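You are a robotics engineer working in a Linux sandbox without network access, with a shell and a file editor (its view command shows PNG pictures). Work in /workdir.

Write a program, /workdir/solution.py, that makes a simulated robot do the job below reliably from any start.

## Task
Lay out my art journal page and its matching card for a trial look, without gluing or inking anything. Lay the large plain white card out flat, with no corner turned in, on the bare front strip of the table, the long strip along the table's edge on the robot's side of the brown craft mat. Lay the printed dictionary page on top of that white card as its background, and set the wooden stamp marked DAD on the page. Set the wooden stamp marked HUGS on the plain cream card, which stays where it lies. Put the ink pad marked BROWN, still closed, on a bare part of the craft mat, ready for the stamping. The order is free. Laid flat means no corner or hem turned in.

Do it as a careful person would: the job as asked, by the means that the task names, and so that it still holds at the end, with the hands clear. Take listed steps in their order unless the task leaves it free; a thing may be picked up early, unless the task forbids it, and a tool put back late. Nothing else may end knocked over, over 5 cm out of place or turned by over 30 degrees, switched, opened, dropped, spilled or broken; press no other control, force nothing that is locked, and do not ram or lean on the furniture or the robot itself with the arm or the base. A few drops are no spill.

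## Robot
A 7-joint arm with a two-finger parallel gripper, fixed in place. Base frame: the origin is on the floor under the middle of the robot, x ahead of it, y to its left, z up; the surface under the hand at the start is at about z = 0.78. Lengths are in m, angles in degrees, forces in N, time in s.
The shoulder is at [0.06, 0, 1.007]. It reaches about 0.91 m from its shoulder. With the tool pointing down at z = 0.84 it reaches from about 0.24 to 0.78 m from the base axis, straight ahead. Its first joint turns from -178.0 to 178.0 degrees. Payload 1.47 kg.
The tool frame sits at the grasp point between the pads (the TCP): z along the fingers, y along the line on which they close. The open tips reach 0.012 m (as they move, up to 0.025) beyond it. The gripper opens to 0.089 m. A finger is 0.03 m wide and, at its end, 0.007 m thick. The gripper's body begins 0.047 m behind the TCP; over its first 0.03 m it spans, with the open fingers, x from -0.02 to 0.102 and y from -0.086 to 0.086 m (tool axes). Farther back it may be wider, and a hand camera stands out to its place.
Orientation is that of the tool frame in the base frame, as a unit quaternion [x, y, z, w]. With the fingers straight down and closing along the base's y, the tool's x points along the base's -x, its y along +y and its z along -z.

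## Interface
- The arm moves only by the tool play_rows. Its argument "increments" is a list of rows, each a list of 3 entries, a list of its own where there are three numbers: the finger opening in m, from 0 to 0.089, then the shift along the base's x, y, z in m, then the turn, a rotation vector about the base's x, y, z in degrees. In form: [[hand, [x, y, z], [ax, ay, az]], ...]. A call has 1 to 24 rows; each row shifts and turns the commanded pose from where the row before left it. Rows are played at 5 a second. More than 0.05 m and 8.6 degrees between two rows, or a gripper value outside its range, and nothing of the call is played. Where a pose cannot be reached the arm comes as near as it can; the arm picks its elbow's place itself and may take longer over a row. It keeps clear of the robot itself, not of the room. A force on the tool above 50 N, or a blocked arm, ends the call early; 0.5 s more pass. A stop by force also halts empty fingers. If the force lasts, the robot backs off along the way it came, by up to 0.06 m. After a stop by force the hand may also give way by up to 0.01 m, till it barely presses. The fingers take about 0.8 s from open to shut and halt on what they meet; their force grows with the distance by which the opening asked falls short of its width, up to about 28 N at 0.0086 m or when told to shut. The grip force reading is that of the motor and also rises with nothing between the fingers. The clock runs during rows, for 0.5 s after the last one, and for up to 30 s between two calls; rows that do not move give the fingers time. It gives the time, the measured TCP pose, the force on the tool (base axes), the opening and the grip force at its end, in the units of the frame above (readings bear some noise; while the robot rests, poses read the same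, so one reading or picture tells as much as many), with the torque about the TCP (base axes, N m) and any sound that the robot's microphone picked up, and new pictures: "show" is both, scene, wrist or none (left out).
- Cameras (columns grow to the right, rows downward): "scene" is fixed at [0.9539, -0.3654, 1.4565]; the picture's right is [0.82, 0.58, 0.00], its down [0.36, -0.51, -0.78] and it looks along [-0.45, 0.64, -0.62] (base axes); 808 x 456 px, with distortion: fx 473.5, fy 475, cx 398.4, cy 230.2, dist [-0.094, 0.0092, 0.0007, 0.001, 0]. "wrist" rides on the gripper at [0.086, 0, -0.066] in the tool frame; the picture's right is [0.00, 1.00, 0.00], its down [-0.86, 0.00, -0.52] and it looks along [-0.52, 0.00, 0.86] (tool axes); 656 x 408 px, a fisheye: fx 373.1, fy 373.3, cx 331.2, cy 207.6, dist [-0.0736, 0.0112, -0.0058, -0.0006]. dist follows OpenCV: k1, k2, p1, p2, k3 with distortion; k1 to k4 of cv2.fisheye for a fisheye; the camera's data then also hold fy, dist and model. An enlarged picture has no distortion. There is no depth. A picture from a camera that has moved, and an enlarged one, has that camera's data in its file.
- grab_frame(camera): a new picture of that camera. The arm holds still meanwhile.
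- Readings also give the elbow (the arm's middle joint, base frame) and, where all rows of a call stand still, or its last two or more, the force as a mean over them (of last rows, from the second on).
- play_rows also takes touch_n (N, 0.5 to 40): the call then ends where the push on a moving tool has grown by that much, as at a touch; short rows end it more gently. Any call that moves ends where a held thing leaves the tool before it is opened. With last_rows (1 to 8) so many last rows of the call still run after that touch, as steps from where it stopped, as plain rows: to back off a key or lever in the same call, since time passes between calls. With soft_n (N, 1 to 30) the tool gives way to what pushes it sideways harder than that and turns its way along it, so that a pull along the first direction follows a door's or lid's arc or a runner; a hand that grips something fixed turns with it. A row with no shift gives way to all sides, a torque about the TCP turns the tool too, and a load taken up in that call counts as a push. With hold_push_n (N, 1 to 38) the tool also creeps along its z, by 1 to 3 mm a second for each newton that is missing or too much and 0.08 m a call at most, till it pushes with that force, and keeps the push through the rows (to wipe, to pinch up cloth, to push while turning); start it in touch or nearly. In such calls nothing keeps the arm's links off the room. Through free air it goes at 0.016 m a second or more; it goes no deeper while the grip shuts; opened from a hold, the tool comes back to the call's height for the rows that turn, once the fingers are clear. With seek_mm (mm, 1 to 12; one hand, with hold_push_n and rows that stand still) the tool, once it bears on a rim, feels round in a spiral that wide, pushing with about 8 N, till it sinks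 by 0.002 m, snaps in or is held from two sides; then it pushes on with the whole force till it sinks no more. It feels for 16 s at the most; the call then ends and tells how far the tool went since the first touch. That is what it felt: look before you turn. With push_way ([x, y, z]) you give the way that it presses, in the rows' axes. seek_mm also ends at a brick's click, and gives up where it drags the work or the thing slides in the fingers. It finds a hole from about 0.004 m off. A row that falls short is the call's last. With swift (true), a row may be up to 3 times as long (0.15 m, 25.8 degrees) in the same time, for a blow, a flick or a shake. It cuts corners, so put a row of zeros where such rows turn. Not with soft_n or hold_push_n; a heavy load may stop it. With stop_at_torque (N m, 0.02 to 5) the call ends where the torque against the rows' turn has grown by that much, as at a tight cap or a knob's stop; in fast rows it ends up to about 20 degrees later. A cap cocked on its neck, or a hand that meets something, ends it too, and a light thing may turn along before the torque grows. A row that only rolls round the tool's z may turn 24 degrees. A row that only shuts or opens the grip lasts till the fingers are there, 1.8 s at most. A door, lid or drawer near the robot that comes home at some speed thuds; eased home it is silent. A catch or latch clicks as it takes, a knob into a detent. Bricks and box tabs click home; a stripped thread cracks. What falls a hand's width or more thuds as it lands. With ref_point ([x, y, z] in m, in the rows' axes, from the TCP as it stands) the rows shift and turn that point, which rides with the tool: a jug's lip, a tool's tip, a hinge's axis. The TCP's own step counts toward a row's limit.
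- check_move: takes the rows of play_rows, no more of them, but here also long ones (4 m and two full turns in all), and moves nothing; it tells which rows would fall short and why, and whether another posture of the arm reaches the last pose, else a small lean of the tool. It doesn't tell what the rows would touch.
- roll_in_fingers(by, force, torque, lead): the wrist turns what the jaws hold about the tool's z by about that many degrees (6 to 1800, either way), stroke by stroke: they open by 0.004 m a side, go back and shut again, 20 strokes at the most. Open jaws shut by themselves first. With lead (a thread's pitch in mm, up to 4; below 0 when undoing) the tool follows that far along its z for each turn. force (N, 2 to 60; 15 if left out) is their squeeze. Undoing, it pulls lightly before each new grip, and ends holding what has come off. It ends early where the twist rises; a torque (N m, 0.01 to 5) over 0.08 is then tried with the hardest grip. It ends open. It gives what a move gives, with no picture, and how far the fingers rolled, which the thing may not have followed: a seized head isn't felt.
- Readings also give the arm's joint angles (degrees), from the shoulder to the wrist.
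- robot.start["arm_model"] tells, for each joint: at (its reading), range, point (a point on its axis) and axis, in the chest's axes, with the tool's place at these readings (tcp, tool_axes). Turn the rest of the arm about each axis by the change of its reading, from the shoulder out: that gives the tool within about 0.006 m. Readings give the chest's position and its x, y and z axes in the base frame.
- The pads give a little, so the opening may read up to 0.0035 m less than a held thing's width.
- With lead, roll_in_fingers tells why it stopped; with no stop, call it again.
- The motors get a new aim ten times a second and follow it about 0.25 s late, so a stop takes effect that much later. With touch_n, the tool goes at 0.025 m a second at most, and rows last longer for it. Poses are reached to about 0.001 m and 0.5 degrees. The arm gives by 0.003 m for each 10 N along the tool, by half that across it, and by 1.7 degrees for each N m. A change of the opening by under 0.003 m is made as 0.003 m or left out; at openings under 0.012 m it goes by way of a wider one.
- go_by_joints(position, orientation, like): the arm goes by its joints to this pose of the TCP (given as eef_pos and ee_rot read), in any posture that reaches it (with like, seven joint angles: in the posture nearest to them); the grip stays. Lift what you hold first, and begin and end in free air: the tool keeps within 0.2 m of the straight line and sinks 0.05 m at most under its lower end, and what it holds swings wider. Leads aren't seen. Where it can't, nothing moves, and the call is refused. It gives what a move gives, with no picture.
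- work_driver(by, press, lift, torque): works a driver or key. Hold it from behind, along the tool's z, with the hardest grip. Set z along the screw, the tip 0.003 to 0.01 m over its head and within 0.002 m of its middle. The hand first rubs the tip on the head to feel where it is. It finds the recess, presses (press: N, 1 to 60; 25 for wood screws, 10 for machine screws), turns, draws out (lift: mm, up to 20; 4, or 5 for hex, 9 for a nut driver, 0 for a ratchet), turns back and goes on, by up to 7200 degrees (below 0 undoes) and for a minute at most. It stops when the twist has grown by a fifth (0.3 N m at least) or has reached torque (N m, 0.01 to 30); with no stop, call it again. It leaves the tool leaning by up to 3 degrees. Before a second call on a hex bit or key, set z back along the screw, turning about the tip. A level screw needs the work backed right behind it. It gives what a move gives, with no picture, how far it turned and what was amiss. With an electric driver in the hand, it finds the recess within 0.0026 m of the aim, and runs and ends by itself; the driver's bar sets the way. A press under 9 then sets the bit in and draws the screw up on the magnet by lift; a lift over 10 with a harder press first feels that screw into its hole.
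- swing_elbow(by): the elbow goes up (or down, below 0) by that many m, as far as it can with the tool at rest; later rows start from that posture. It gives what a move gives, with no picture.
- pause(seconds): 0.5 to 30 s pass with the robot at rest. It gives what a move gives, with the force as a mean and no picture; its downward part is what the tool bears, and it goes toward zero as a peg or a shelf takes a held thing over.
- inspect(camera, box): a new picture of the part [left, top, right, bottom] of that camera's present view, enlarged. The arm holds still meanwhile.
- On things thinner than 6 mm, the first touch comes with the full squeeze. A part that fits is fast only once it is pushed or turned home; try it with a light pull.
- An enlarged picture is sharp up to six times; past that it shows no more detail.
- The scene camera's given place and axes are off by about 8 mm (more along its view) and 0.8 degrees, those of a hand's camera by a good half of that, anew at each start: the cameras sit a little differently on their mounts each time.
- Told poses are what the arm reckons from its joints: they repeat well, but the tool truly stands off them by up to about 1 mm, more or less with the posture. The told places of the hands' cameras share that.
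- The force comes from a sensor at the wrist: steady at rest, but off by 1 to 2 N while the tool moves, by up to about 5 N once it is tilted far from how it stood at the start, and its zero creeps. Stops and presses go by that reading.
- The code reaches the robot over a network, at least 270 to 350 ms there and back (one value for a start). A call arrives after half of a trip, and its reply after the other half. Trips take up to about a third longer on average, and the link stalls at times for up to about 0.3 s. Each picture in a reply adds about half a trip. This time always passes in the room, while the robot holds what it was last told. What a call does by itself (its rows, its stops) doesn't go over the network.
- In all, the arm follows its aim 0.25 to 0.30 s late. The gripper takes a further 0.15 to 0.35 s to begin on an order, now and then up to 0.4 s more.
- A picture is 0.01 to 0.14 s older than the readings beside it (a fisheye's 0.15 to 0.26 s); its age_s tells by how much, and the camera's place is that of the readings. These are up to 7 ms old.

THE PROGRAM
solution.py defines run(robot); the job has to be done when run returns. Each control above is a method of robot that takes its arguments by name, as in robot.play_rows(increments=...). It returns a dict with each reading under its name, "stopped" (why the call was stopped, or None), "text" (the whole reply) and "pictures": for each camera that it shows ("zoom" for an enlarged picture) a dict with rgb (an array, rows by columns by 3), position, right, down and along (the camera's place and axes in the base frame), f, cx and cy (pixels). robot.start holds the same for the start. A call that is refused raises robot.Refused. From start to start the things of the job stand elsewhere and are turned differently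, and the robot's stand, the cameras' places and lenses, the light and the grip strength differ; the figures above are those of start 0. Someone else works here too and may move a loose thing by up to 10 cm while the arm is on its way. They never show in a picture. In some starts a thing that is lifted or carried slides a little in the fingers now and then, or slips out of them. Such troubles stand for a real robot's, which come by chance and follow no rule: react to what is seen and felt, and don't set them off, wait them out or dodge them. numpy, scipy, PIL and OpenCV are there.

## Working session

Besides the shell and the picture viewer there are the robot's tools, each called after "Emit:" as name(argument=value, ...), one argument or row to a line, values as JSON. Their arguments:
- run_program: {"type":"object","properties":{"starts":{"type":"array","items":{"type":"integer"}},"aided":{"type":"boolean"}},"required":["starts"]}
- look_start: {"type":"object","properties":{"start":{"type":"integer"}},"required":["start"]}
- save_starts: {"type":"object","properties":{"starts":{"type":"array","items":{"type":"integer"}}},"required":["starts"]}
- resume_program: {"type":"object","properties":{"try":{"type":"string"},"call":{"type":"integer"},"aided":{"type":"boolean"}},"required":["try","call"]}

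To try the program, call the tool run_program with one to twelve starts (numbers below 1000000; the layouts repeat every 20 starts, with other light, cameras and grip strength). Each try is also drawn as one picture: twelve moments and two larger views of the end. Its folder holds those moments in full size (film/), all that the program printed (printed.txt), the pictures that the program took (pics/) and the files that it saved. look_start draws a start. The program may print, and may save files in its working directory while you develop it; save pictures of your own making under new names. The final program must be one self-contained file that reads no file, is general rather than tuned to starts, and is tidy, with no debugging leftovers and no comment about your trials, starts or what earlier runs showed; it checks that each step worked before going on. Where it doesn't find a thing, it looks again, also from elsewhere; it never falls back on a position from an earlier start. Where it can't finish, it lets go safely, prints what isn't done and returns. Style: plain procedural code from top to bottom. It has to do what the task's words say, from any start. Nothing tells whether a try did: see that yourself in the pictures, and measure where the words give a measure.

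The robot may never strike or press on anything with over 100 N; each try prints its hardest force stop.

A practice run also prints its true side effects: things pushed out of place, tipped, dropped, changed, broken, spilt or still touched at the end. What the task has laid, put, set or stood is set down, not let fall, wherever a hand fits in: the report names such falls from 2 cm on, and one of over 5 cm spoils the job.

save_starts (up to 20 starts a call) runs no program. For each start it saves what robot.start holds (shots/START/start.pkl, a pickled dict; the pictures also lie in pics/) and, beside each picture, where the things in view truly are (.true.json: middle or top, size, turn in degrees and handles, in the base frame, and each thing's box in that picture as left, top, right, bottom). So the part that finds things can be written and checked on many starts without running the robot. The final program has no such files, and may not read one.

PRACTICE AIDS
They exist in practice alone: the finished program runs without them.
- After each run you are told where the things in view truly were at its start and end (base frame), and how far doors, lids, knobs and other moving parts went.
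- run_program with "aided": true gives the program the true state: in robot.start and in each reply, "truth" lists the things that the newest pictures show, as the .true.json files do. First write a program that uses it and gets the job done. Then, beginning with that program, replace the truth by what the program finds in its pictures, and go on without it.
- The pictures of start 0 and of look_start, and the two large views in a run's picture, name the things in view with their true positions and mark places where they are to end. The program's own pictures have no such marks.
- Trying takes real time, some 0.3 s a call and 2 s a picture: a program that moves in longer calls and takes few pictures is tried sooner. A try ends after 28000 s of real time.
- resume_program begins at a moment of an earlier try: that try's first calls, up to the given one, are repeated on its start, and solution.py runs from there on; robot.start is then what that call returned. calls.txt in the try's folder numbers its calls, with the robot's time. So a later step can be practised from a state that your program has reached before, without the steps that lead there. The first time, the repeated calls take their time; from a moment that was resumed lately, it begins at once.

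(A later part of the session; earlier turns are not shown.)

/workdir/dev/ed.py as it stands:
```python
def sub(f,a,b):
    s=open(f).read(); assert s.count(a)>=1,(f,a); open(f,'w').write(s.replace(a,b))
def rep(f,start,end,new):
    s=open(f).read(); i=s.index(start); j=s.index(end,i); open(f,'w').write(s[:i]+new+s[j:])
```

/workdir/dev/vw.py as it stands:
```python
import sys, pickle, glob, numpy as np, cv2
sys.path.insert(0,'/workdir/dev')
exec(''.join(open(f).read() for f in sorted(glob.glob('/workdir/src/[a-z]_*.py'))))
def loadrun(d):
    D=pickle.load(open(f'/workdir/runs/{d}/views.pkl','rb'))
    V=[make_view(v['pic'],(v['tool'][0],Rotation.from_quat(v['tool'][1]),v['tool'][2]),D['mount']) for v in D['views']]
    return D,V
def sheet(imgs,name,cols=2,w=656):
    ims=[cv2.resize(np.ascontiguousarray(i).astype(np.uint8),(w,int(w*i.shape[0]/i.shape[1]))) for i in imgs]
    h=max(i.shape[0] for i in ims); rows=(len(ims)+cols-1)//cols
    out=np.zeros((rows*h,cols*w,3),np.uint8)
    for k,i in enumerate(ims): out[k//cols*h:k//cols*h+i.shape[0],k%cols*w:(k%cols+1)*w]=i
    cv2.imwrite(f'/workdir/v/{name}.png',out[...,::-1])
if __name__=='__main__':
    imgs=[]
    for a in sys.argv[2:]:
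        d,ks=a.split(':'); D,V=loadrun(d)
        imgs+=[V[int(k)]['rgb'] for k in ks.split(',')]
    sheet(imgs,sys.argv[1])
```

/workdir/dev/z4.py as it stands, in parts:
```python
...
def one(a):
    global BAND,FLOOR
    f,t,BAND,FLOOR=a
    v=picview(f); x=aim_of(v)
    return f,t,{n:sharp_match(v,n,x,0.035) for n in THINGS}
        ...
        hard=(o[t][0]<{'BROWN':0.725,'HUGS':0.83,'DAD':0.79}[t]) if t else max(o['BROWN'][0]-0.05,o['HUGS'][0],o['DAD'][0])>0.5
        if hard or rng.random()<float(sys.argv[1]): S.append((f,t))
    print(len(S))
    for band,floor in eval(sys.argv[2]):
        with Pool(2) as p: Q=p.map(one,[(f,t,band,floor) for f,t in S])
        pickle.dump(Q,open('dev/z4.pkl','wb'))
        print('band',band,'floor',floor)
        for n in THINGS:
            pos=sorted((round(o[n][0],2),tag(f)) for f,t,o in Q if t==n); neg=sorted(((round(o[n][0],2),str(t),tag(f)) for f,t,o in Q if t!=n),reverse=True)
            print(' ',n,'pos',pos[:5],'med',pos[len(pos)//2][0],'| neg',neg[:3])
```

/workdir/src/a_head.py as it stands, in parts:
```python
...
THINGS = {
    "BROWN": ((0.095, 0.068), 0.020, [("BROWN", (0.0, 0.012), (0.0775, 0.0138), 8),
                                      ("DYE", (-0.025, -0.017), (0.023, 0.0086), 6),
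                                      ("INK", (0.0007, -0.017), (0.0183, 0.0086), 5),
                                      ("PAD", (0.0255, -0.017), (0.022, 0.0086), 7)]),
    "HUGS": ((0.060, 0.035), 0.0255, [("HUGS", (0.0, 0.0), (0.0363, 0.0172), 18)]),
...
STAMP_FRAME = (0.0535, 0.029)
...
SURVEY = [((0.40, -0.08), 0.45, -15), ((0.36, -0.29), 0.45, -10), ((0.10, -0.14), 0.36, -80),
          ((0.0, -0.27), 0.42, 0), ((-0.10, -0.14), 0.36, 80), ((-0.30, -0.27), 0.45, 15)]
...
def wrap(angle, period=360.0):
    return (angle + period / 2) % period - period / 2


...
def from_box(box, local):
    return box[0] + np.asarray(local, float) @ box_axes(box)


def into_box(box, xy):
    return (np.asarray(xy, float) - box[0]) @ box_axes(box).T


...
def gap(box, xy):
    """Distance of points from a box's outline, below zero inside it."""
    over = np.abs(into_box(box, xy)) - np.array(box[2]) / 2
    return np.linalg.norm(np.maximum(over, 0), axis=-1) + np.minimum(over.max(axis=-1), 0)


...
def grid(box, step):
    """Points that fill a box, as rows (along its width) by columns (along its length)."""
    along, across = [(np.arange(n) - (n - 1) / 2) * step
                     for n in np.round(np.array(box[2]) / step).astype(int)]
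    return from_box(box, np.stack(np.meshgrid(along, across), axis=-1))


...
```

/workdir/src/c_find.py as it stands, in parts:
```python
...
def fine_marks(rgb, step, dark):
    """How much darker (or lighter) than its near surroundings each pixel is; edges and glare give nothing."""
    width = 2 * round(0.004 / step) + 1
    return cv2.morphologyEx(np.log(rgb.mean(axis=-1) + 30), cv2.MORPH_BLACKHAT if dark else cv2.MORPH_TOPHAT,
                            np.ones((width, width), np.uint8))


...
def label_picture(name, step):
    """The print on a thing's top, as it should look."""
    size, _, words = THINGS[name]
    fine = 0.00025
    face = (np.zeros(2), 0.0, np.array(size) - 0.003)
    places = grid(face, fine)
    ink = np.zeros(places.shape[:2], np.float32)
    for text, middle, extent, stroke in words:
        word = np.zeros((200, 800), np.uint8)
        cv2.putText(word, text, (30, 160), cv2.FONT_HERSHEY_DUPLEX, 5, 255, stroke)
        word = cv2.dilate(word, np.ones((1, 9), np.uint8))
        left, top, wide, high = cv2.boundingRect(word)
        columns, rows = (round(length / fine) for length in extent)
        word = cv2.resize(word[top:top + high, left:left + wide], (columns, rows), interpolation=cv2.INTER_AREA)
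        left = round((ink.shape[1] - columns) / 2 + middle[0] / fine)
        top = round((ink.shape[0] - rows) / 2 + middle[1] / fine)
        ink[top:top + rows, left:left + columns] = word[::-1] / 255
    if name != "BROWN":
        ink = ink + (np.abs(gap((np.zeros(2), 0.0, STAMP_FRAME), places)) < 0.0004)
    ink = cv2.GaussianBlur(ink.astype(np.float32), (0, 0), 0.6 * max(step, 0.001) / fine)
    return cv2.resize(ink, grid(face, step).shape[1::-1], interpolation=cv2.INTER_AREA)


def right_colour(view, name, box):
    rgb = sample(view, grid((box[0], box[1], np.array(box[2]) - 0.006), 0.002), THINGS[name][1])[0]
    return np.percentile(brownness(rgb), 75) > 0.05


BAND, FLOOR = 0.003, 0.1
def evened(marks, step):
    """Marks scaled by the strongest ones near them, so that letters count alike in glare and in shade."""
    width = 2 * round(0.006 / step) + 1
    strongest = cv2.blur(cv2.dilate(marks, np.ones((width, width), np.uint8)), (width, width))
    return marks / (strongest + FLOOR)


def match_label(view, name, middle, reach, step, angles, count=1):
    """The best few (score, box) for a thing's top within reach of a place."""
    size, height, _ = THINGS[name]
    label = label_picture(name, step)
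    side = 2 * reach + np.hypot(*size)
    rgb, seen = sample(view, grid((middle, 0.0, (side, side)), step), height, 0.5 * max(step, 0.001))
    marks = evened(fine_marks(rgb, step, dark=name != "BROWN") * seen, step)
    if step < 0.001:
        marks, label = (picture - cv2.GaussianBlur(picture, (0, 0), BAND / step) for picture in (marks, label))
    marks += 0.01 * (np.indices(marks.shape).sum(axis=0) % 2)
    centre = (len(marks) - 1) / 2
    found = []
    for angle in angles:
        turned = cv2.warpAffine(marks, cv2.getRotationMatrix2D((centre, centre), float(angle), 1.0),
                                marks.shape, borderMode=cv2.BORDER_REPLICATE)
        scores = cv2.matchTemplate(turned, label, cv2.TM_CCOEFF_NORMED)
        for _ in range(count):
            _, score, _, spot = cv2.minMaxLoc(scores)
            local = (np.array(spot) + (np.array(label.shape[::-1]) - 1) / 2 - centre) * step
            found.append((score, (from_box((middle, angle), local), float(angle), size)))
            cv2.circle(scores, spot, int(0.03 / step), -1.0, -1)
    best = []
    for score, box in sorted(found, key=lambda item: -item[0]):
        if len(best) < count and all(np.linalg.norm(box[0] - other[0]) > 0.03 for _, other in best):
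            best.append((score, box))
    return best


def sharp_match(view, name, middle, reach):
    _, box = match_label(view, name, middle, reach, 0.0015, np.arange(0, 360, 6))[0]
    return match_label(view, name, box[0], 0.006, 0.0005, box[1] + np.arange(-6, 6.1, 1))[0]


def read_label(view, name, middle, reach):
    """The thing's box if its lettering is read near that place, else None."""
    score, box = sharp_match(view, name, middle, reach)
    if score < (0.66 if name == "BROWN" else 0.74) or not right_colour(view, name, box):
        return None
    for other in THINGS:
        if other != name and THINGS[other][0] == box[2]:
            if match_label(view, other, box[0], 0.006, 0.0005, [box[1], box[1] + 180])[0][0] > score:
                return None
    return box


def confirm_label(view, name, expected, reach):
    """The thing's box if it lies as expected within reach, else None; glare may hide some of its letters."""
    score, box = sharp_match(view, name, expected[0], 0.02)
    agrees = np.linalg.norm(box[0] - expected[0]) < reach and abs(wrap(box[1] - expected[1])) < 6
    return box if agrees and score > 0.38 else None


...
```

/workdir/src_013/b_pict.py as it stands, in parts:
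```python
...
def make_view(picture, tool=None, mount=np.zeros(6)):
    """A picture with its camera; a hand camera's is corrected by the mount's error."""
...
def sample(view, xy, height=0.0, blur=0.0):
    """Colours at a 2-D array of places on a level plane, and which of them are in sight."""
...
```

```bash
cd /workdir && python3 - <<'E'
exec(open('dev/ed.py').read())
sub('src/c_find.py','''        ink = ink + (np.abs(gap((np.zeros(2), 0.0, STAMP_FRAME), places)) < 0.0004)''','''        ink = ink + (FRAME if step < 0.001 else 1) * (np.abs(gap((np.zeros(2), 0.0, STAMP_FRAME), places)) < 0.0004)''')
sub('src/c_find.py','BAND, FLOOR = 0.003, 0.1','BAND, FLOOR, FRAME = 0.003, 0.2, 0.0')
sub('dev/z4.py','global BAND,FLOOR','global BAND,FLOOR,FRAME')
sub('dev/z4.py','f,t,BAND,FLOOR=a','f,t,BAND,FLOOR,FRAME=a')
sub('dev/z4.py','for band,floor in','for band,floor,frame in')
sub('dev/z4.py','(f,t,band,floor) for','(f,t,band,floor,frame) for')
sub('dev/z4.py',"print('band',band,'floor',floor)","print(band,floor,frame)")
sub('dev/z4.py',"if hard or","if hard or '/011_start2/' in f or")
sub('dev/z4.py',"neg[:3])","neg[:2],[x for x in neg if x[1]=='None'][:2])")
sub('dev/z4.py',"pos[:5]","pos[:3]")
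E
time python3 dev/z4.py 0.05 "[(0.003,0.2,0),(0.003,0.2,0.4),(0.005,0.2,0),(0.005,0.2,1),(0.05,0.2,1),(0.002,0.2,0)]"
```

```text
171
0.003 0.2 0
  BROWN pos [(0.45, '010/104/084'), (0.47, '010/104/062'), (0.49, '010/104/193')] med 0.76 | neg [(0.24, 'None', '011/14/047'), (0.23, 'None', '013/309/219')] [(0.24, 'None', '011/14/047'), (0.23, 'None', '013/309/219')]
  HUGS pos [(0.57, '012/203/190'), (0.64, '010/104/182'), (0.67, '009/0/169')] med 0.7 | neg [(0.53, 'DAD', '013/304/086'), (0.5, 'DAD', '010/104/086')] [(0.31, 'None', '011/14/055'), (0.29, 'None', '011/2/039')]
  DAD pos [(0.59, '012/200/062'), (0.6, '012/200/060'), (0.6, '013/310/022')] med 0.65 | neg [(0.43, 'HUGS', '006/16/011'), (0.42, 'HUGS', '013/310/181')] [(0.35, 'None', '011/2/036'), (0.3, 'None', '013/313/159')]
0.003 0.2 0.4
  BROWN pos [(0.45, '010/104/084'), (0.47, '010/104/062'), (0.49, '010/104/193')] med 0.76 | neg [(0.24, 'None', '011/14/047'), (0.23, 'None', '013/309/219')] [(0.24, 'None', '011/14/047'), (0.23, 'None', '013/309/219')]
  HUGS pos [(0.62, '012/203/190'), (0.64, '010/104/182'), (0.69, '010/104/009')] med 0.74 | neg [(0.55, 'DAD', '013/304/086'), (0.53, 'DAD', '012/203/227')] [(0.33, 'None', '011/14/055'), (0.31, 'None', '011/14/053')]
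  DAD pos [(0.64, '012/200/060'), (0.64, '012/200/062'), (0.66, '010/104/085')] med 0.68 | neg [(0.49, 'HUGS', '006/16/011'), (0.46, 'HUGS', '013/310/181')] [(0.36, 'None', '011/2/036'), (0.31, 'None', '013/313/265')]
0.005 0.2 0
  BROWN pos [(0.52, '010/104/084'), (0.54, '010/104/062'), (0.56, '010/104/193')] med 0.78 | neg [(0.37, 'None', '011/14/047'), (0.33, 'None', '013/313/318')] [(0.37, 'None', '011/14/047'), (0.33, 'None', '013/313/318')]
  HUGS pos [(0.6, '012/203/190'), (0.64, '010/104/182'), (0.68, '010/104/009')] med 0.71 | neg [(0.55, 'DAD', '013/304/086'), (0.52, 'DAD', '010/104/086')] [(0.32, 'None', '011/2/048'), (0.32, 'None', '011/2/039')]
  DAD pos [(0.63, '013/310/022'), (0.64, '011/14/025'), (0.64, '012/200/060')] med 0.68 | neg [(0.43, 'HUGS', '013/310/181'), (0.43, 'HUGS', '006/16/011')] [(0.39, 'None', '011/2/036'), (0.37, 'None', '013/313/157')]
0.005 0.2 1
  BROWN pos [(0.52, '010/104/084'), (0.54, '010/104/062'), (0.56, '010/104/193')] med 0.78 | neg [(0.37, 'None', '011/14/047'), (0.33, 'None', '013/313/318')] [(0.37, 'None', '011/14/047'), (0.33, 'None', '013/313/318')]
  HUGS pos [(0.65, '010/104/182'), (0.69, '012/203/190'), (0.71, '010/104/009')] med 0.78 | neg [(0.55, 'DAD', '013/304/086'), (0.55, 'DAD', '012/203/227')] [(0.38, 'None', '011/14/053'), (0.37, 'None', '011/2/049')]
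  DAD pos [(0.65, '010/104/085'), (0.65, '010/104/086'), (0.66, '007/0/081')] med 0.71 | neg [(0.55, 'HUGS', '006/16/007'), (0.54, 'HUGS', '013/308/010')] [(0.4, 'None', '011/2/036'), (0.38, 'None', '011/14/053')]
0.05 0.2 1
  BROWN pos [(0.68, '010/104/084'), (0.69, '010/104/062'), (0.69, '010/115/020')] med 0.83 | neg [(0.59, 'None', '011/14/047'), (0.57, 'None', '013/313/172')] [(0.59, 'None', '011/14/047'), (0.57, 'None', '013/313/172')]
  HUGS pos [(0.74, '010/104/182'), (0.76, '012/203/190'), (0.79, '007/0/151')] med 0.84 | neg [(0.65, 'DAD', '012/203/227'), (0.63, 'DAD', '011/2/022')] [(0.5, 'None', '011/2/049'), (0.5, 'None', '011/2/042')]
  DAD pos [(0.75, '012/200/060'), (0.75, '012/200/062'), (0.77, '007/0/081')] med 0.8 | neg [(0.63, 'HUGS', '013/308/010'), (0.63, 'HUGS', '006/16/007')] [(0.46, 'None', '011/2/039'), (0.46, 'None', '011/14/052')]
0.002 0.2 0
  BROWN pos [(0.4, '010/104/084'), (0.42, '010/104/062'), (0.44, '010/104/193')] med 0.75 | neg [(0.23, 'None', '011/2/039'), (0.23, 'None', '011/14/055')] [(0.23, 'None', '011/2/039'), (0.23, 'None', '011/14/055')]
  HUGS pos [(0.54, '012/203/190'), (0.62, '010/104/182'), (0.65, '009/0/169')] med 0.68 | neg [(0.55, 'DAD', '013/304/086'), (0.51, 'DAD', '010/104/086')] [(0.27, 'None', '011/14/055'), (0.26, 'None', '011/2/039')]
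  DAD pos [(0.56, '013/310/022'), (0.56, '013/310/042'), (0.56, '013/310/245')] med 0.62 | neg [(0.43, 'HUGS', '006/16/011'), (0.42, 'HUGS', '013/310/181')] [(0.31, 'None', '011/2/036'), (0.26, 'None', '013/309/219')]
real	1m50.511s
user	3m18.125s
sys	0m15.041s
```

```bash
cd /workdir && python3 - <<'E'
exec(open('dev/ed.py').read())
sub('src/c_find.py','''(FRAME if step < 0.001 else 1) * ''','')
sub('src/c_find.py','BAND, FLOOR, FRAME = 0.003, 0.2, 0.0\n','')
sub('src/c_find.py','BAND / step','0.004 / step')
sub('src/c_find.py','strongest + FLOOR','strongest + 0.2')
sub('src/c_find.py','''    """The best few (score, box) for a thing's top within reach of a place."""''','''    """The best few (score, box) for a thing's top within reach of a place; a fine step scores the strokes alone."""''')
rep('src/c_find.py','''    if score < (0.66 if name''','''def confirm_label''','''    if score < (0.42 if name == "BROWN" else 0.52) or not right_colour(view, name, box):
        return None
    alike = [other for other in THINGS if other != name and THINGS[other][0] == box[2]]
    return None if any(sharp_match(view, other, box[0], 0.015)[0] > score for other in alike) else box


''')
E
cat > dev/z6.py <<'E'
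exec(open('/workdir/dev/zooms.py').read())
import re
from multiprocessing import Pool
cv2.setNumThreads(1)
def one(d):
    D,V=loadrun(d); mat=D['mat']; out=[]; k=None
    for l in open(f'runs/{d}/trace.txt'):
        m=re.match(r'\s*\S+\s+snapshot (\d+)',l)
        if m: k=int(m[1])
        m=re.match(r'\s*\S+ confirm_label view (\w+) B\((\S+) (\S+) a(\S+)\) (\S+) -> (?:None|B\((\S+) (\S+) a(\S+)\))',l)
        if m:
            n=m[1]; e=(from_box(mat,[float(m[2]),float(m[3])]),float(m[4])+mat[1],THINGS[n][0])
            s,b=sharp_match(V[k],n,e[0],0.02)
            ok=np.linalg.norm(b[0]-e[0])<float(m[5]) and abs(wrap(b[1]-e[1]))<6
            diff=None if m[6] is None else (round(1000*float(np.linalg.norm(into_box(mat,b[0])-[float(m[6]),float(m[7])])),1),round(float(wrap(b[1]-mat[1]-float(m[8]))),1))
            out.append((n,round(s,2),bool(ok),diff,f'{d}:{k}'))
    return out
if __name__=='__main__':
    ds=[p.split('/')[1] for p in sorted(glob.glob('runs/009*/views.pkl')+glob.glob('runs/01[0-9]*/views.pkl'))]
    with Pool(2) as p: Q=sum(p.map(one,ds),[])
    for n in THINGS:
        P=sorted([q for q in Q if q[0]==n and q[3]],key=lambda q:q[1])
        print(n,len(P),'med',P[len(P)//2][1],'low',[q[1:] for q in P[:4]]); print('   differ',[q[1:] for q in P if not q[2] or q[3][0]>2 or abs(q[3][1])>2.1])
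        print('   rejected before',[(q[1],q[2]) for q in Q if q[0]==n and not q[3]])
E
time python3 dev/z6.py
```

```text
BROWN 115 med 0.82 low [(0.32, True, (2.1, -1.0), '010_start102:33'), (0.43, True, (0.7, -1.0), '010_start102:32'), (0.56, True, (0.7, -1.0), '010_start102:31'), (0.63, True, (1.2, -2.0), '009_start1:23')]
   differ [(0.32, True, (2.1, -1.0), '010_start102:33')]
   rejected before [(0.27, False), (0.2, False), (0.79, False), (0.76, False), (0.26, False), (0.56, False), (0.09, False), (0.17, False), (0.22, False)]
HUGS 106 med 0.87 low [(0.59, True, (0.1, -0.0), '012_start203:45'), (0.65, True, (0.5, -0.0), '012_start203:44'), (0.71, True, (0.0, -0.0), '010_start104:30'), (0.76, True, (0.5, 0.0), '010_start110:32')]
   differ []
   rejected before [(0.62, False), (0.86, False), (0.73, False), (0.17, False), (0.19, False), (0.42, False)]
DAD 131 med 0.85 low [(0.74, True, (0.6, 0.0), '010_start115:46'), (0.76, True, (0.0, 0.0), '010_start114:31'), (0.76, True, (0.0, -0.0), '012_start203:59'), (0.78, True, (0.0, 0.0), '009_start6:29')]
   differ []
   rejected before [(0.82, False), (0.16, False), (0.84, False), (0.29, False), (0.15, False), (0.17, False), (0.25, False), (0.27, False), (0.23, False), (0.2, False)]
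real	0m13.814s
user	0m21.374s
sys	0m3.691s
```

```bash
cd /workdir && python3 dev/vw.py lid 010_start102:30,31,32,33,34,35 && python3 -c "
import cv2;i=cv2.imread('v/lid.png');cv2.imwrite('v/lid.png',cv2.resize(i,None,fx=0.8,fy=0.8,interpolation=cv2.INTER_AREA))"
```

```text
(no output)
```

View /workdir/v/lid.png

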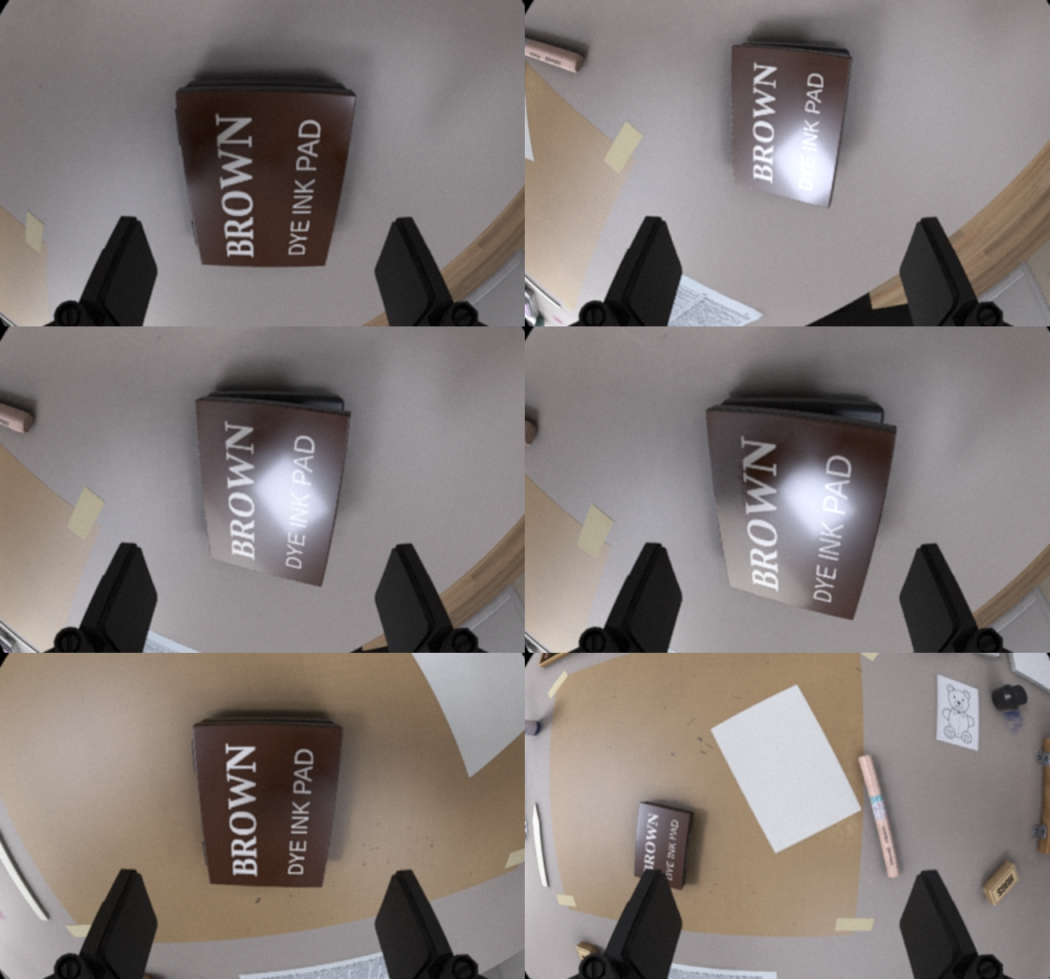

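```bash
cd /workdir && cat > dev/z7.py <<'E'
exec(open('/workdir/dev/zooms.py').read())
import re
from multiprocessing import Pool
cv2.setNumThreads(1)
def one(d):
    D,V=loadrun(d); mat=D['mat']; T={}; out=[]
    for l in open(f'runs/{d}/trace.txt'):
        m=re.match(r'\s*\S+ read_label view (\w+) .*-> B\((\S+) (\S+) a(\S+)\)',l)
        if m and m[1] not in T: T[m[1]]=from_box(mat,[float(m[2]),float(m[3])])
    S=[(k,x) for k,x in enumerate(D['views']) if x['kind']=='snapshot'][1:7]
    for (k,x),(place,_,_) in zip(S,SURVEY):
        v=make_view(x['pic'],V[k]['tool']); aim=from_box(mat,place)
        for n in T:
            if np.abs(T[n]-aim).max()>0.3: continue
            seen=sample(v,grid((T[n],0.,(0.06,0.06)),0.005),0.02)[1].mean()
            if seen<0.5: continue
            C=match_label(v,n,aim,0.3,0.002,np.arange(0,360,8),3)
            hit=[(i,round(s,2),round(float(np.linalg.norm(b[0]-T[n])),3),bool(right_colour(v,n,b))) for i,(s,b) in enumerate(C) if np.linalg.norm(b[0]-T[n])<0.04]
            oth=[round(s,2) for s,b in C if np.linalg.norm(b[0]-T[n])>=0.04 and right_colour(v,n,b)]
            out.append((n,hit[0] if hit else None,oth,round(float(seen),2),round(float(np.linalg.norm(T[n]-aim)),2),f'{d}:{k}'))
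    return out
if __name__=='__main__':
    ds=[p.split('/')[1] for p in sorted(glob.glob('runs/009*/views.pkl')+glob.glob('runs/01[0-9]*/views.pkl'))]
    with Pool(2) as p: Q=sum(p.map(one,ds),[])
    for n in THINGS:
        P=[q for q in Q if q[0]==n]; H=[q for q in P if q[1]]
        print(n,len(P),'hit',len(H),'score pct',np.percentile([q[1][1] for q in H],[0,5,20,50,90]).round(2),'others',np.percentile(sum([q[2] for q in P],[]),[50,75,90,100]).round(2),'rank>0',sum(q[1][0]>0 for q in H),'wrong colour',sum(not q[1][3] for q in H))
        print('   missed',[q[3:] for q in P if not q[1]][:8]); print('   low',[(q[1],)+q[3:] for q in sorted(H,key=lambda q:q[1][1])[:4]])
E
time python3 dev/z7.py
```

```text
BROWN 76 hit 71 score pct [0.58 0.67 0.75 0.79 0.85] others [0.58 0.61 0.64 0.65] rank>0 2 wrong colour 5
   missed [(1.0, 0.3, '009_start5:1'), (0.69, 0.28, '012_start200:8'), (0.52, 0.25, '012_start201:5'), (1.0, 0.3, '012_start205:1'), (0.76, 0.29, '012_start220:6')]
   low [((1, 0.58, 0.019, True), 0.92, 0.32, '010_start109:10'), ((1, 0.61, 0.006, False), 1.0, 0.21, '012_start202:1'), ((0, 0.62, 0.034, True), 0.61, 0.23, '010_start113:4'), ((0, 0.66, 0.007, True), 0.81, 0.28, '009_start0:6')]
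HUGS 53 hit 53 score pct [0.52 0.69 0.72 0.75 0.79] others [0.54 0.56 0.57 0.65] rank>0 1 wrong colour 0
   missed []
   low [((0, 0.52, 0.025, True), 0.66, 0.22, '012_start201:4'), ((1, 0.63, 0.003, True), 1.0, 0.33, '010_start110:8'), ((0, 0.69, 0.008, True), 0.88, 0.19, '010_start102:4'), ((0, 0.69, 0.007, True), 0.72, 0.18, '010_start111:6')]
DAD 82 hit 76 score pct [0.58 0.65 0.72 0.76 0.8 ] others [0.55 0.57 0.58 0.64] rank>0 0 wrong colour 2
   missed [(1.0, 0.34, '009_start1:7'), (1.0, 0.41, '010_start110:6'), (1.0, 0.24, '010_start111:10'), (1.0, 0.23, '010_start118:8'), (1.0, 0.36, '012_start201:6'), (1.0, 0.35, '012_start221:6')]
   low [((0, 0.58, 0.008, True), 0.5, 0.26, '009_start6:9'), ((0, 0.6, 0.01, True), 1.0, 0.19, '012_start212:9'), ((0, 0.64, 0.005, True), 0.66, 0.2, '010_start102:8'), ((0, 0.64, 0.02, False), 1.0, 0.27, '010_start114:7')]
real	0m13.991s
user	0m24.381s
sys	0m1.945s
```

```bash
cd /workdir && cat build.sh && wc -l src/* && cat src/a_head.py src/b_pict.py
```

```text
#!/bin/bash
cd /workdir
if [ "$1" = final ]; then cat src/[a-z]_*.py > solution.py; else cat src/[a-z]_*.py dev/trace.py > solution.py; fi
python3 -c "import ast;ast.parse(open('solution.py').read())" && wc -l solution.py
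  122 src/a_head.py
  202 src/b_pict.py
  200 src/c_find.py
  254 src/d_move.py
  177 src/e_carry.py
  297 src/f_sheets.py
 1252 total
"""Lay out an art journal page and its matching card for a trial look.

The white card and the dictionary page that overlaps it are slid together under
the fingertips to the table's front strip, where the page is slid over the card.
The ink pad and the two stamps are then lifted to their places. Everything is
found with the hand camera, and each step is checked in a new picture.

A box is a rectangle on the table: (middle xy, turn in degrees, (length, width)).
"""
from types import SimpleNamespace

import cv2
import numpy as np
from scipy.optimize import least_squares
from scipy.spatial.transform import Rotation

TABLE_Z = 0.78
MAT_SIZE = (0.457, 0.381)
CARD_SIZE = (0.203, 0.140)
PAGE_SIZE = (0.201, 0.155)
CREAM_SIZE = (0.162, 0.111)
PRINT_SIZE = (0.171, 0.137)

# What is lifted: its size, its height, and its lettering as (word, middle, size, stroke).
THINGS = {
    "BROWN": ((0.095, 0.068), 0.020, [("BROWN", (0.0, 0.012), (0.0775, 0.0138), 8),
                                      ("DYE", (-0.025, -0.017), (0.023, 0.0086), 6),
                                      ("INK", (0.0007, -0.017), (0.0183, 0.0086), 5),
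                                      ("PAD", (0.0255, -0.017), (0.022, 0.0086), 7)]),
    "HUGS": ((0.060, 0.035), 0.0255, [("HUGS", (0.0, 0.0), (0.0363, 0.0172), 18)]),
    "DAD": ((0.060, 0.035), 0.0255, [("DAD", (0.0, 0.0), (0.028, 0.0172), 17)]),
}
STAMP_FRAME = (0.0535, 0.029)

SHOULDER = np.array([0.06, 0.0, 1.007])
LONGEST_SPAN = 0.63
CAMERA_ON_TOOL = np.array([0.086, 0.0, -0.066])
OPEN = 0.089
MAP_STEP = 0.004
HOVER = 0.065
LIFT = 0.04
SAFE_HEIGHT = 0.2
SURVEY_HEIGHT = 0.45
# Looks over the table: the place (along and across the mat), the camera's height, and its turn.
SURVEY = [((0.40, -0.08), 0.45, -15), ((0.36, -0.29), 0.45, -10), ((0.10, -0.14), 0.36, -80),
          ((0.0, -0.27), 0.42, 0), ((-0.10, -0.14), 0.36, 80), ((-0.30, -0.27), 0.45, 15)]
UP = np.array([0.0, 0.0, 1.0])


class Failed(Exception):
    """A step could not be done."""


# ---------------------------------------------------------------- geometry

def wrap(angle, period=360.0):
    return (angle + period / 2) % period - period / 2


def heading(angle):
    return np.array([np.cos(np.radians(angle)), np.sin(np.radians(angle))])


def bearing(vector):
    return float(np.degrees(np.arctan2(vector[1], vector[0])))


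def at_height(xy, height):
    xy = np.asarray(xy, float)
    return np.concatenate([xy, np.full(xy.shape[:-1] + (1,), TABLE_Z + height)], axis=-1)


def box_axes(box):
    return np.array([heading(box[1]), heading(box[1] + 90)])


def from_box(box, local):
    return box[0] + np.asarray(local, float) @ box_axes(box)


def into_box(box, xy):
    return (np.asarray(xy, float) - box[0]) @ box_axes(box).T


def corners(box):
    return from_box(box, np.array([[-1, -1], [1, -1], [1, 1], [-1, 1]]) * box[2] / 2)


def gap(box, xy):
    """Distance of points from a box's outline, below zero inside it."""
    over = np.abs(into_box(box, xy)) - np.array(box[2]) / 2
    return np.linalg.norm(np.maximum(over, 0), axis=-1) + np.minimum(over.max(axis=-1), 0)


def outline(box, spacing):
    """Points along a box's sides, short of the corners, and their outward normals."""
    points, normals = [], []
    ends = corners(box)
    for side in range(4):
        a, b = ends[side], ends[(side + 1) % 4]
        share = np.linspace(0.05, 0.95, max(3, int(np.linalg.norm(b - a) / spacing)))
        points.append(a + share[:, None] * (b - a))
        normals.append(np.tile(heading(box[1] + 90 * (side - 1)), (len(share), 1)))
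    return np.vstack(points), np.vstack(normals)


def grid(box, step):
    """Points that fill a box, as rows (along its width) by columns (along its length)."""
    along, across = [(np.arange(n) - (n - 1) / 2) * step
                     for n in np.round(np.array(box[2]) / step).astype(int)]
    return from_box(box, np.stack(np.meshgrid(along, across), axis=-1))


def carried(box, pivot, shift, turn):
    """A box after the hand at the pivot has shifted and turned it."""
    return from_box((pivot + shift, turn), box[0] - pivot), box[1] + turn, box[2]


def shifted(box, change):
    return box[0] + change[:2], box[1] + change[2], box[2]


# ---------------------------------------------------------------- pictures

def project(view, points):
    """Pixels of base-frame points, and whether they lie in front of the lens."""
    ray = (points - view["position"]) @ view["axes"].T
    depth = np.maximum(ray[..., 2], 1e-3)
    x, y = ray[..., 0] / depth, ray[..., 1] / depth
    r2 = x * x + y * y + 1e-12
    ahead = ray[..., 2] > 0.01
    k = view.get("dist")
    if view.get("model") == "fisheye":
        t = np.arctan(np.sqrt(r2))
        scale = t * (1 + k[0] * t**2 + k[1] * t**4 + k[2] * t**6 + k[3] * t**8) / np.sqrt(r2)
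        x, y = x * scale, y * scale
        ahead &= t < 1.15
    elif k is not None:
        scale = 1 + k[0] * r2 + k[1] * r2**2 + k[4] * r2**3
        x, y = (x * scale + 2 * k[2] * x * y + k[3] * (r2 + 2 * x * x),
                y * scale + 2 * k[3] * x * y + k[2] * (r2 + 2 * y * y))
        ahead &= r2 < 2.0
    pixels = np.stack([view["cx"] + view["f"] * x, view["cy"] + view.get("fy", view["f"]) * y], axis=-1)
    return pixels, ahead


def make_view(picture, tool=None, mount=np.zeros(6)):
    """A picture with its camera; a hand camera's is corrected by the mount's error."""
    view = dict(picture, tool=tool, picture=picture)
    view["position"] = np.array(picture["position"], float)
    view["axes"] = np.array([picture["right"], picture["down"], picture["along"]], float)
    view["clear"] = np.ones(picture["rgb"].shape[:2], np.uint8)
    if tool is not None:
        view["position"], view["axes"] = remounted(view, mount)
        hide_fingers(view)
    return view


def remounted(view, mount):
    turn, picture = view["tool"][1], view["picture"]
    told = np.array([picture["right"], picture["down"], picture["along"]], float)
    return (np.array(picture["position"]) + turn.apply(mount[:3]),
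            Rotation.from_rotvec(turn.apply(mount[3:])).apply(told))


def hide_fingers(view):
    position, turn, opening = view["tool"]
    inner, end = opening / 2, tip_length(opening)
    parts = [((-0.022, 0.021), (inner - 0.006, inner + 0.018), (-0.04, end + 0.004)),
             ((-0.020, 0.020), (inner - 0.006, inner + 0.040), (-0.06, end - 0.036))]
    for side in (-1, 1):
        for spans in parts:
            block = np.stack(np.meshgrid(*[np.linspace(*s, 4) for s in spans]), axis=-1).reshape(-1, 3)
            pixels, ahead = project(view, position + turn.apply(block * [1, side, 1]))
            if ahead.sum() > 2:
                hull = cv2.convexHull(np.clip(pixels[ahead], -20000, 20000).astype(np.int32))
                cv2.fillConvexPoly(view["clear"], hull, 0)


def tip_length(opening):
    """How far the fingertips reach beyond the TCP."""
    return float(np.interp(opening, [0.0, 0.03, 0.06, 0.08, OPEN], [0.0245, 0.0248, 0.0208, 0.0155, 0.012]))


def sample(view, xy, height=0.0, blur=0.0):
    """Colours at a 2-D array of places on a level plane, and which of them are in sight."""
    points = at_height(xy, height)
    pixels, ahead = project(view, points)
    pixels = np.clip(pixels, -100, 10000).astype(np.float32)
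    rgb = view["rgb"].astype(np.float32)
    sigma = blur * view["f"] / np.linalg.norm(points.mean(axis=(0, 1)) - view["position"])
    if sigma > 0.4:
        rgb = cv2.GaussianBlur(rgb, (0, 0), sigma)
    colours = cv2.remap(rgb, pixels, None, cv2.INTER_LINEAR, borderMode=cv2.BORDER_REPLICATE)
    seen = cv2.remap(view["clear"], pixels, None, cv2.INTER_NEAREST, borderValue=0)
    return colours, ahead & (seen > 0)


def brownness(rgb):
    return (rgb[..., 0] - rgb[..., 2]) / (rgb.sum(axis=-1) + 30)


def whiteness(rgb):
    return np.log(rgb[..., 2] + rgb[..., 1] + 20)


def box_stencil(size, angle, step, margin):
    """Distances from the outline of a turned box, on a square of pixels around its middle."""
    side = (2 * int((np.hypot(*size) / 2 + margin) / step) + 1) * step
    return gap((np.zeros(2), angle, size), grid((np.zeros(2), 0.0, (side, side)), step))


def best_box(field, area, step, size, angles, kernel):
    """The box at which kernel(angle) fits a field of values on grid(area, step) best."""
    best = (-np.inf, None)
    places = grid(area, step)
    for angle in angles:
        score = cv2.filter2D(field.astype(np.float32), -1, kernel(angle).astype(np.float32),
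                             borderType=cv2.BORDER_CONSTANT)
        row, column = np.unravel_index(np.argmax(score), score.shape)
        if score[row, column] > best[0]:
            best = (float(score[row, column]), (places[row, column], area[1] + angle, size))
    return best


def edge_points(view, box, feature, reach, least, height=0.0):
    """Places near a box's outline where a feature drops outward by at least so much."""
    points, normals = outline(box, 0.005)
    offsets = np.arange(-reach - 0.003, reach + 0.0031, 0.0005)
    line = points[:, None] + offsets[None, :, None] * normals[:, None]
    tangent = normals[:, None, ::-1] * [-1, 1]
    shots = [sample(view, line + aside * tangent, height, 0.0005) for aside in (-0.0015, 0.0, 0.0015)]
    profile = cv2.GaussianBlur(feature(np.mean([s[0] for s in shots], axis=0)), (7, 1), 1.2)
    drop = profile[:, :-6] - profile[:, 6:]
    rows = np.arange(len(points))
    peak = drop[:, 1:-1].argmax(axis=1) + 1
    before, top, after = (drop[rows, peak + k] for k in (-1, 0, 1))
    between = np.clip(0.5 * (after - before) / np.maximum(2 * top - before - after, 1e-9), -1, 1)
    found = offsets[peak + 3] + 0.0005 * between
    good = shots[1][1].all(axis=1) & (top > least)
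    return (points + found[:, None] * normals)[good]


def fit_box(box, points):
    """The box moved onto points of its outline."""
    def misfit(change):
        return np.concatenate([gap(shifted(box, change), points), change * [0.02, 0.02, 0.00005]])
    change = np.zeros(3)
    for scale in (0.003, 0.0008):
        change = least_squares(misfit, change, loss="cauchy", f_scale=scale, x_scale=[1, 1, 500]).x
    return shifted(box, change)


# ---------------------------------------------------------------- the mat and the table

def find_mat(views, area, step):
    """The brown rectangle on the grey table, its width pointing away from the robot."""
    places = grid(area, step)
    total, count = np.zeros(places.shape[:2]), np.zeros(places.shape[:2])
    for view in views:
        rgb, seen = sample(view, places, blur=step / 3)
        if seen.any():
            brown = brownness(rgb)
            total += seen * np.clip((brown - np.percentile(brown[seen], 25) - 0.07) / 0.05, -1, 1)
            count += seen

    def kernel(angle):
        away = box_stencil(MAT_SIZE, angle, step, 0.04)
        inner, outer = (away < 0) & (away > -0.045), (away > 0) & (away < 0.035)
        return 0.5 * inner / inner.sum() - 0.5 * outer / outer.sum()

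    score, mat = best_box(total / np.maximum(count, 1), area, step, MAT_SIZE, np.arange(0, 180, 3.0), kernel)
    if into_box(mat, SHOULDER[:2])[1] > 0:
        mat = (mat[0], mat[1] - 180, MAT_SIZE)
    return score, mat


def calibrate(views, mat):
    """The hand camera's mounting error and the mat, from the mat's edges in several views."""
    mount = np.zeros(6)
    for reach in (0.016, 0.005):
        rays = []
        for view in views:
            view = make_view(view["picture"], view["tool"], mount)
            points = at_height(edge_points(view, mat, brownness, reach, 0.025), 0.0)
            rays.append((points - view["position"]) @ view["axes"].T)

        def misfit(x):
            parts = [x[3:6] * 0.1, x[6:] * 0.05]
            for view, ray in zip(views, rays):
                position, axes = remounted(view, x[3:])
                way = ray @ axes
                hits = position + way * ((TABLE_Z - position[2]) / way[:, 2:])
                parts.append(gap(shifted(mat, x[:3]), hits[:, :2]))
            return np.concatenate(parts)

        x = np.concatenate([np.zeros(3), mount])
        for scale in (0.004, 0.001):
            x = least_squares(misfit, x, loss="cauchy", f_scale=scale, x_scale=[1, 1, 300, 1, 1, 1, 3, 3, 3]).x
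        fitting = int(np.sum(np.abs(misfit(x)) < 0.0015))
        mat, mount = shifted(mat, x[:3]), x[3:]
    return mount, mat, fitting


def find_table_edge(views, mat):
    """How far the table's front edge lies in front of the mat's middle, or None."""
    step = 0.002
    band = (from_box(mat, [0.0, -0.5]), mat[1], (0.7, 0.5))
    places = grid(band, step)
    jumps = []
    for view in views:
        rgb, seen = sample(view, places, blur=step)
        jump = np.abs(np.log(rgb[4:] + 20) - np.log(rgb[:-4] + 20)).max(axis=-1)
        jumps.append(np.where(seen[4:] & seen[:-4], np.minimum(jump, 0.25), np.nan))
    jumps = np.hstack(jumps)
    known = np.isfinite(jumps).sum(axis=1)
    strength = np.nansum(jumps, axis=1) / np.maximum(known, 100)
    if strength.max() < 0.12:
        return None
    rows = np.flatnonzero(strength > 0.8 * strength.max())
    rows = rows[rows > rows.max() - 6]
    return float(-into_box(mat, places[rows + 2, 0])[:, 1].mean())
```

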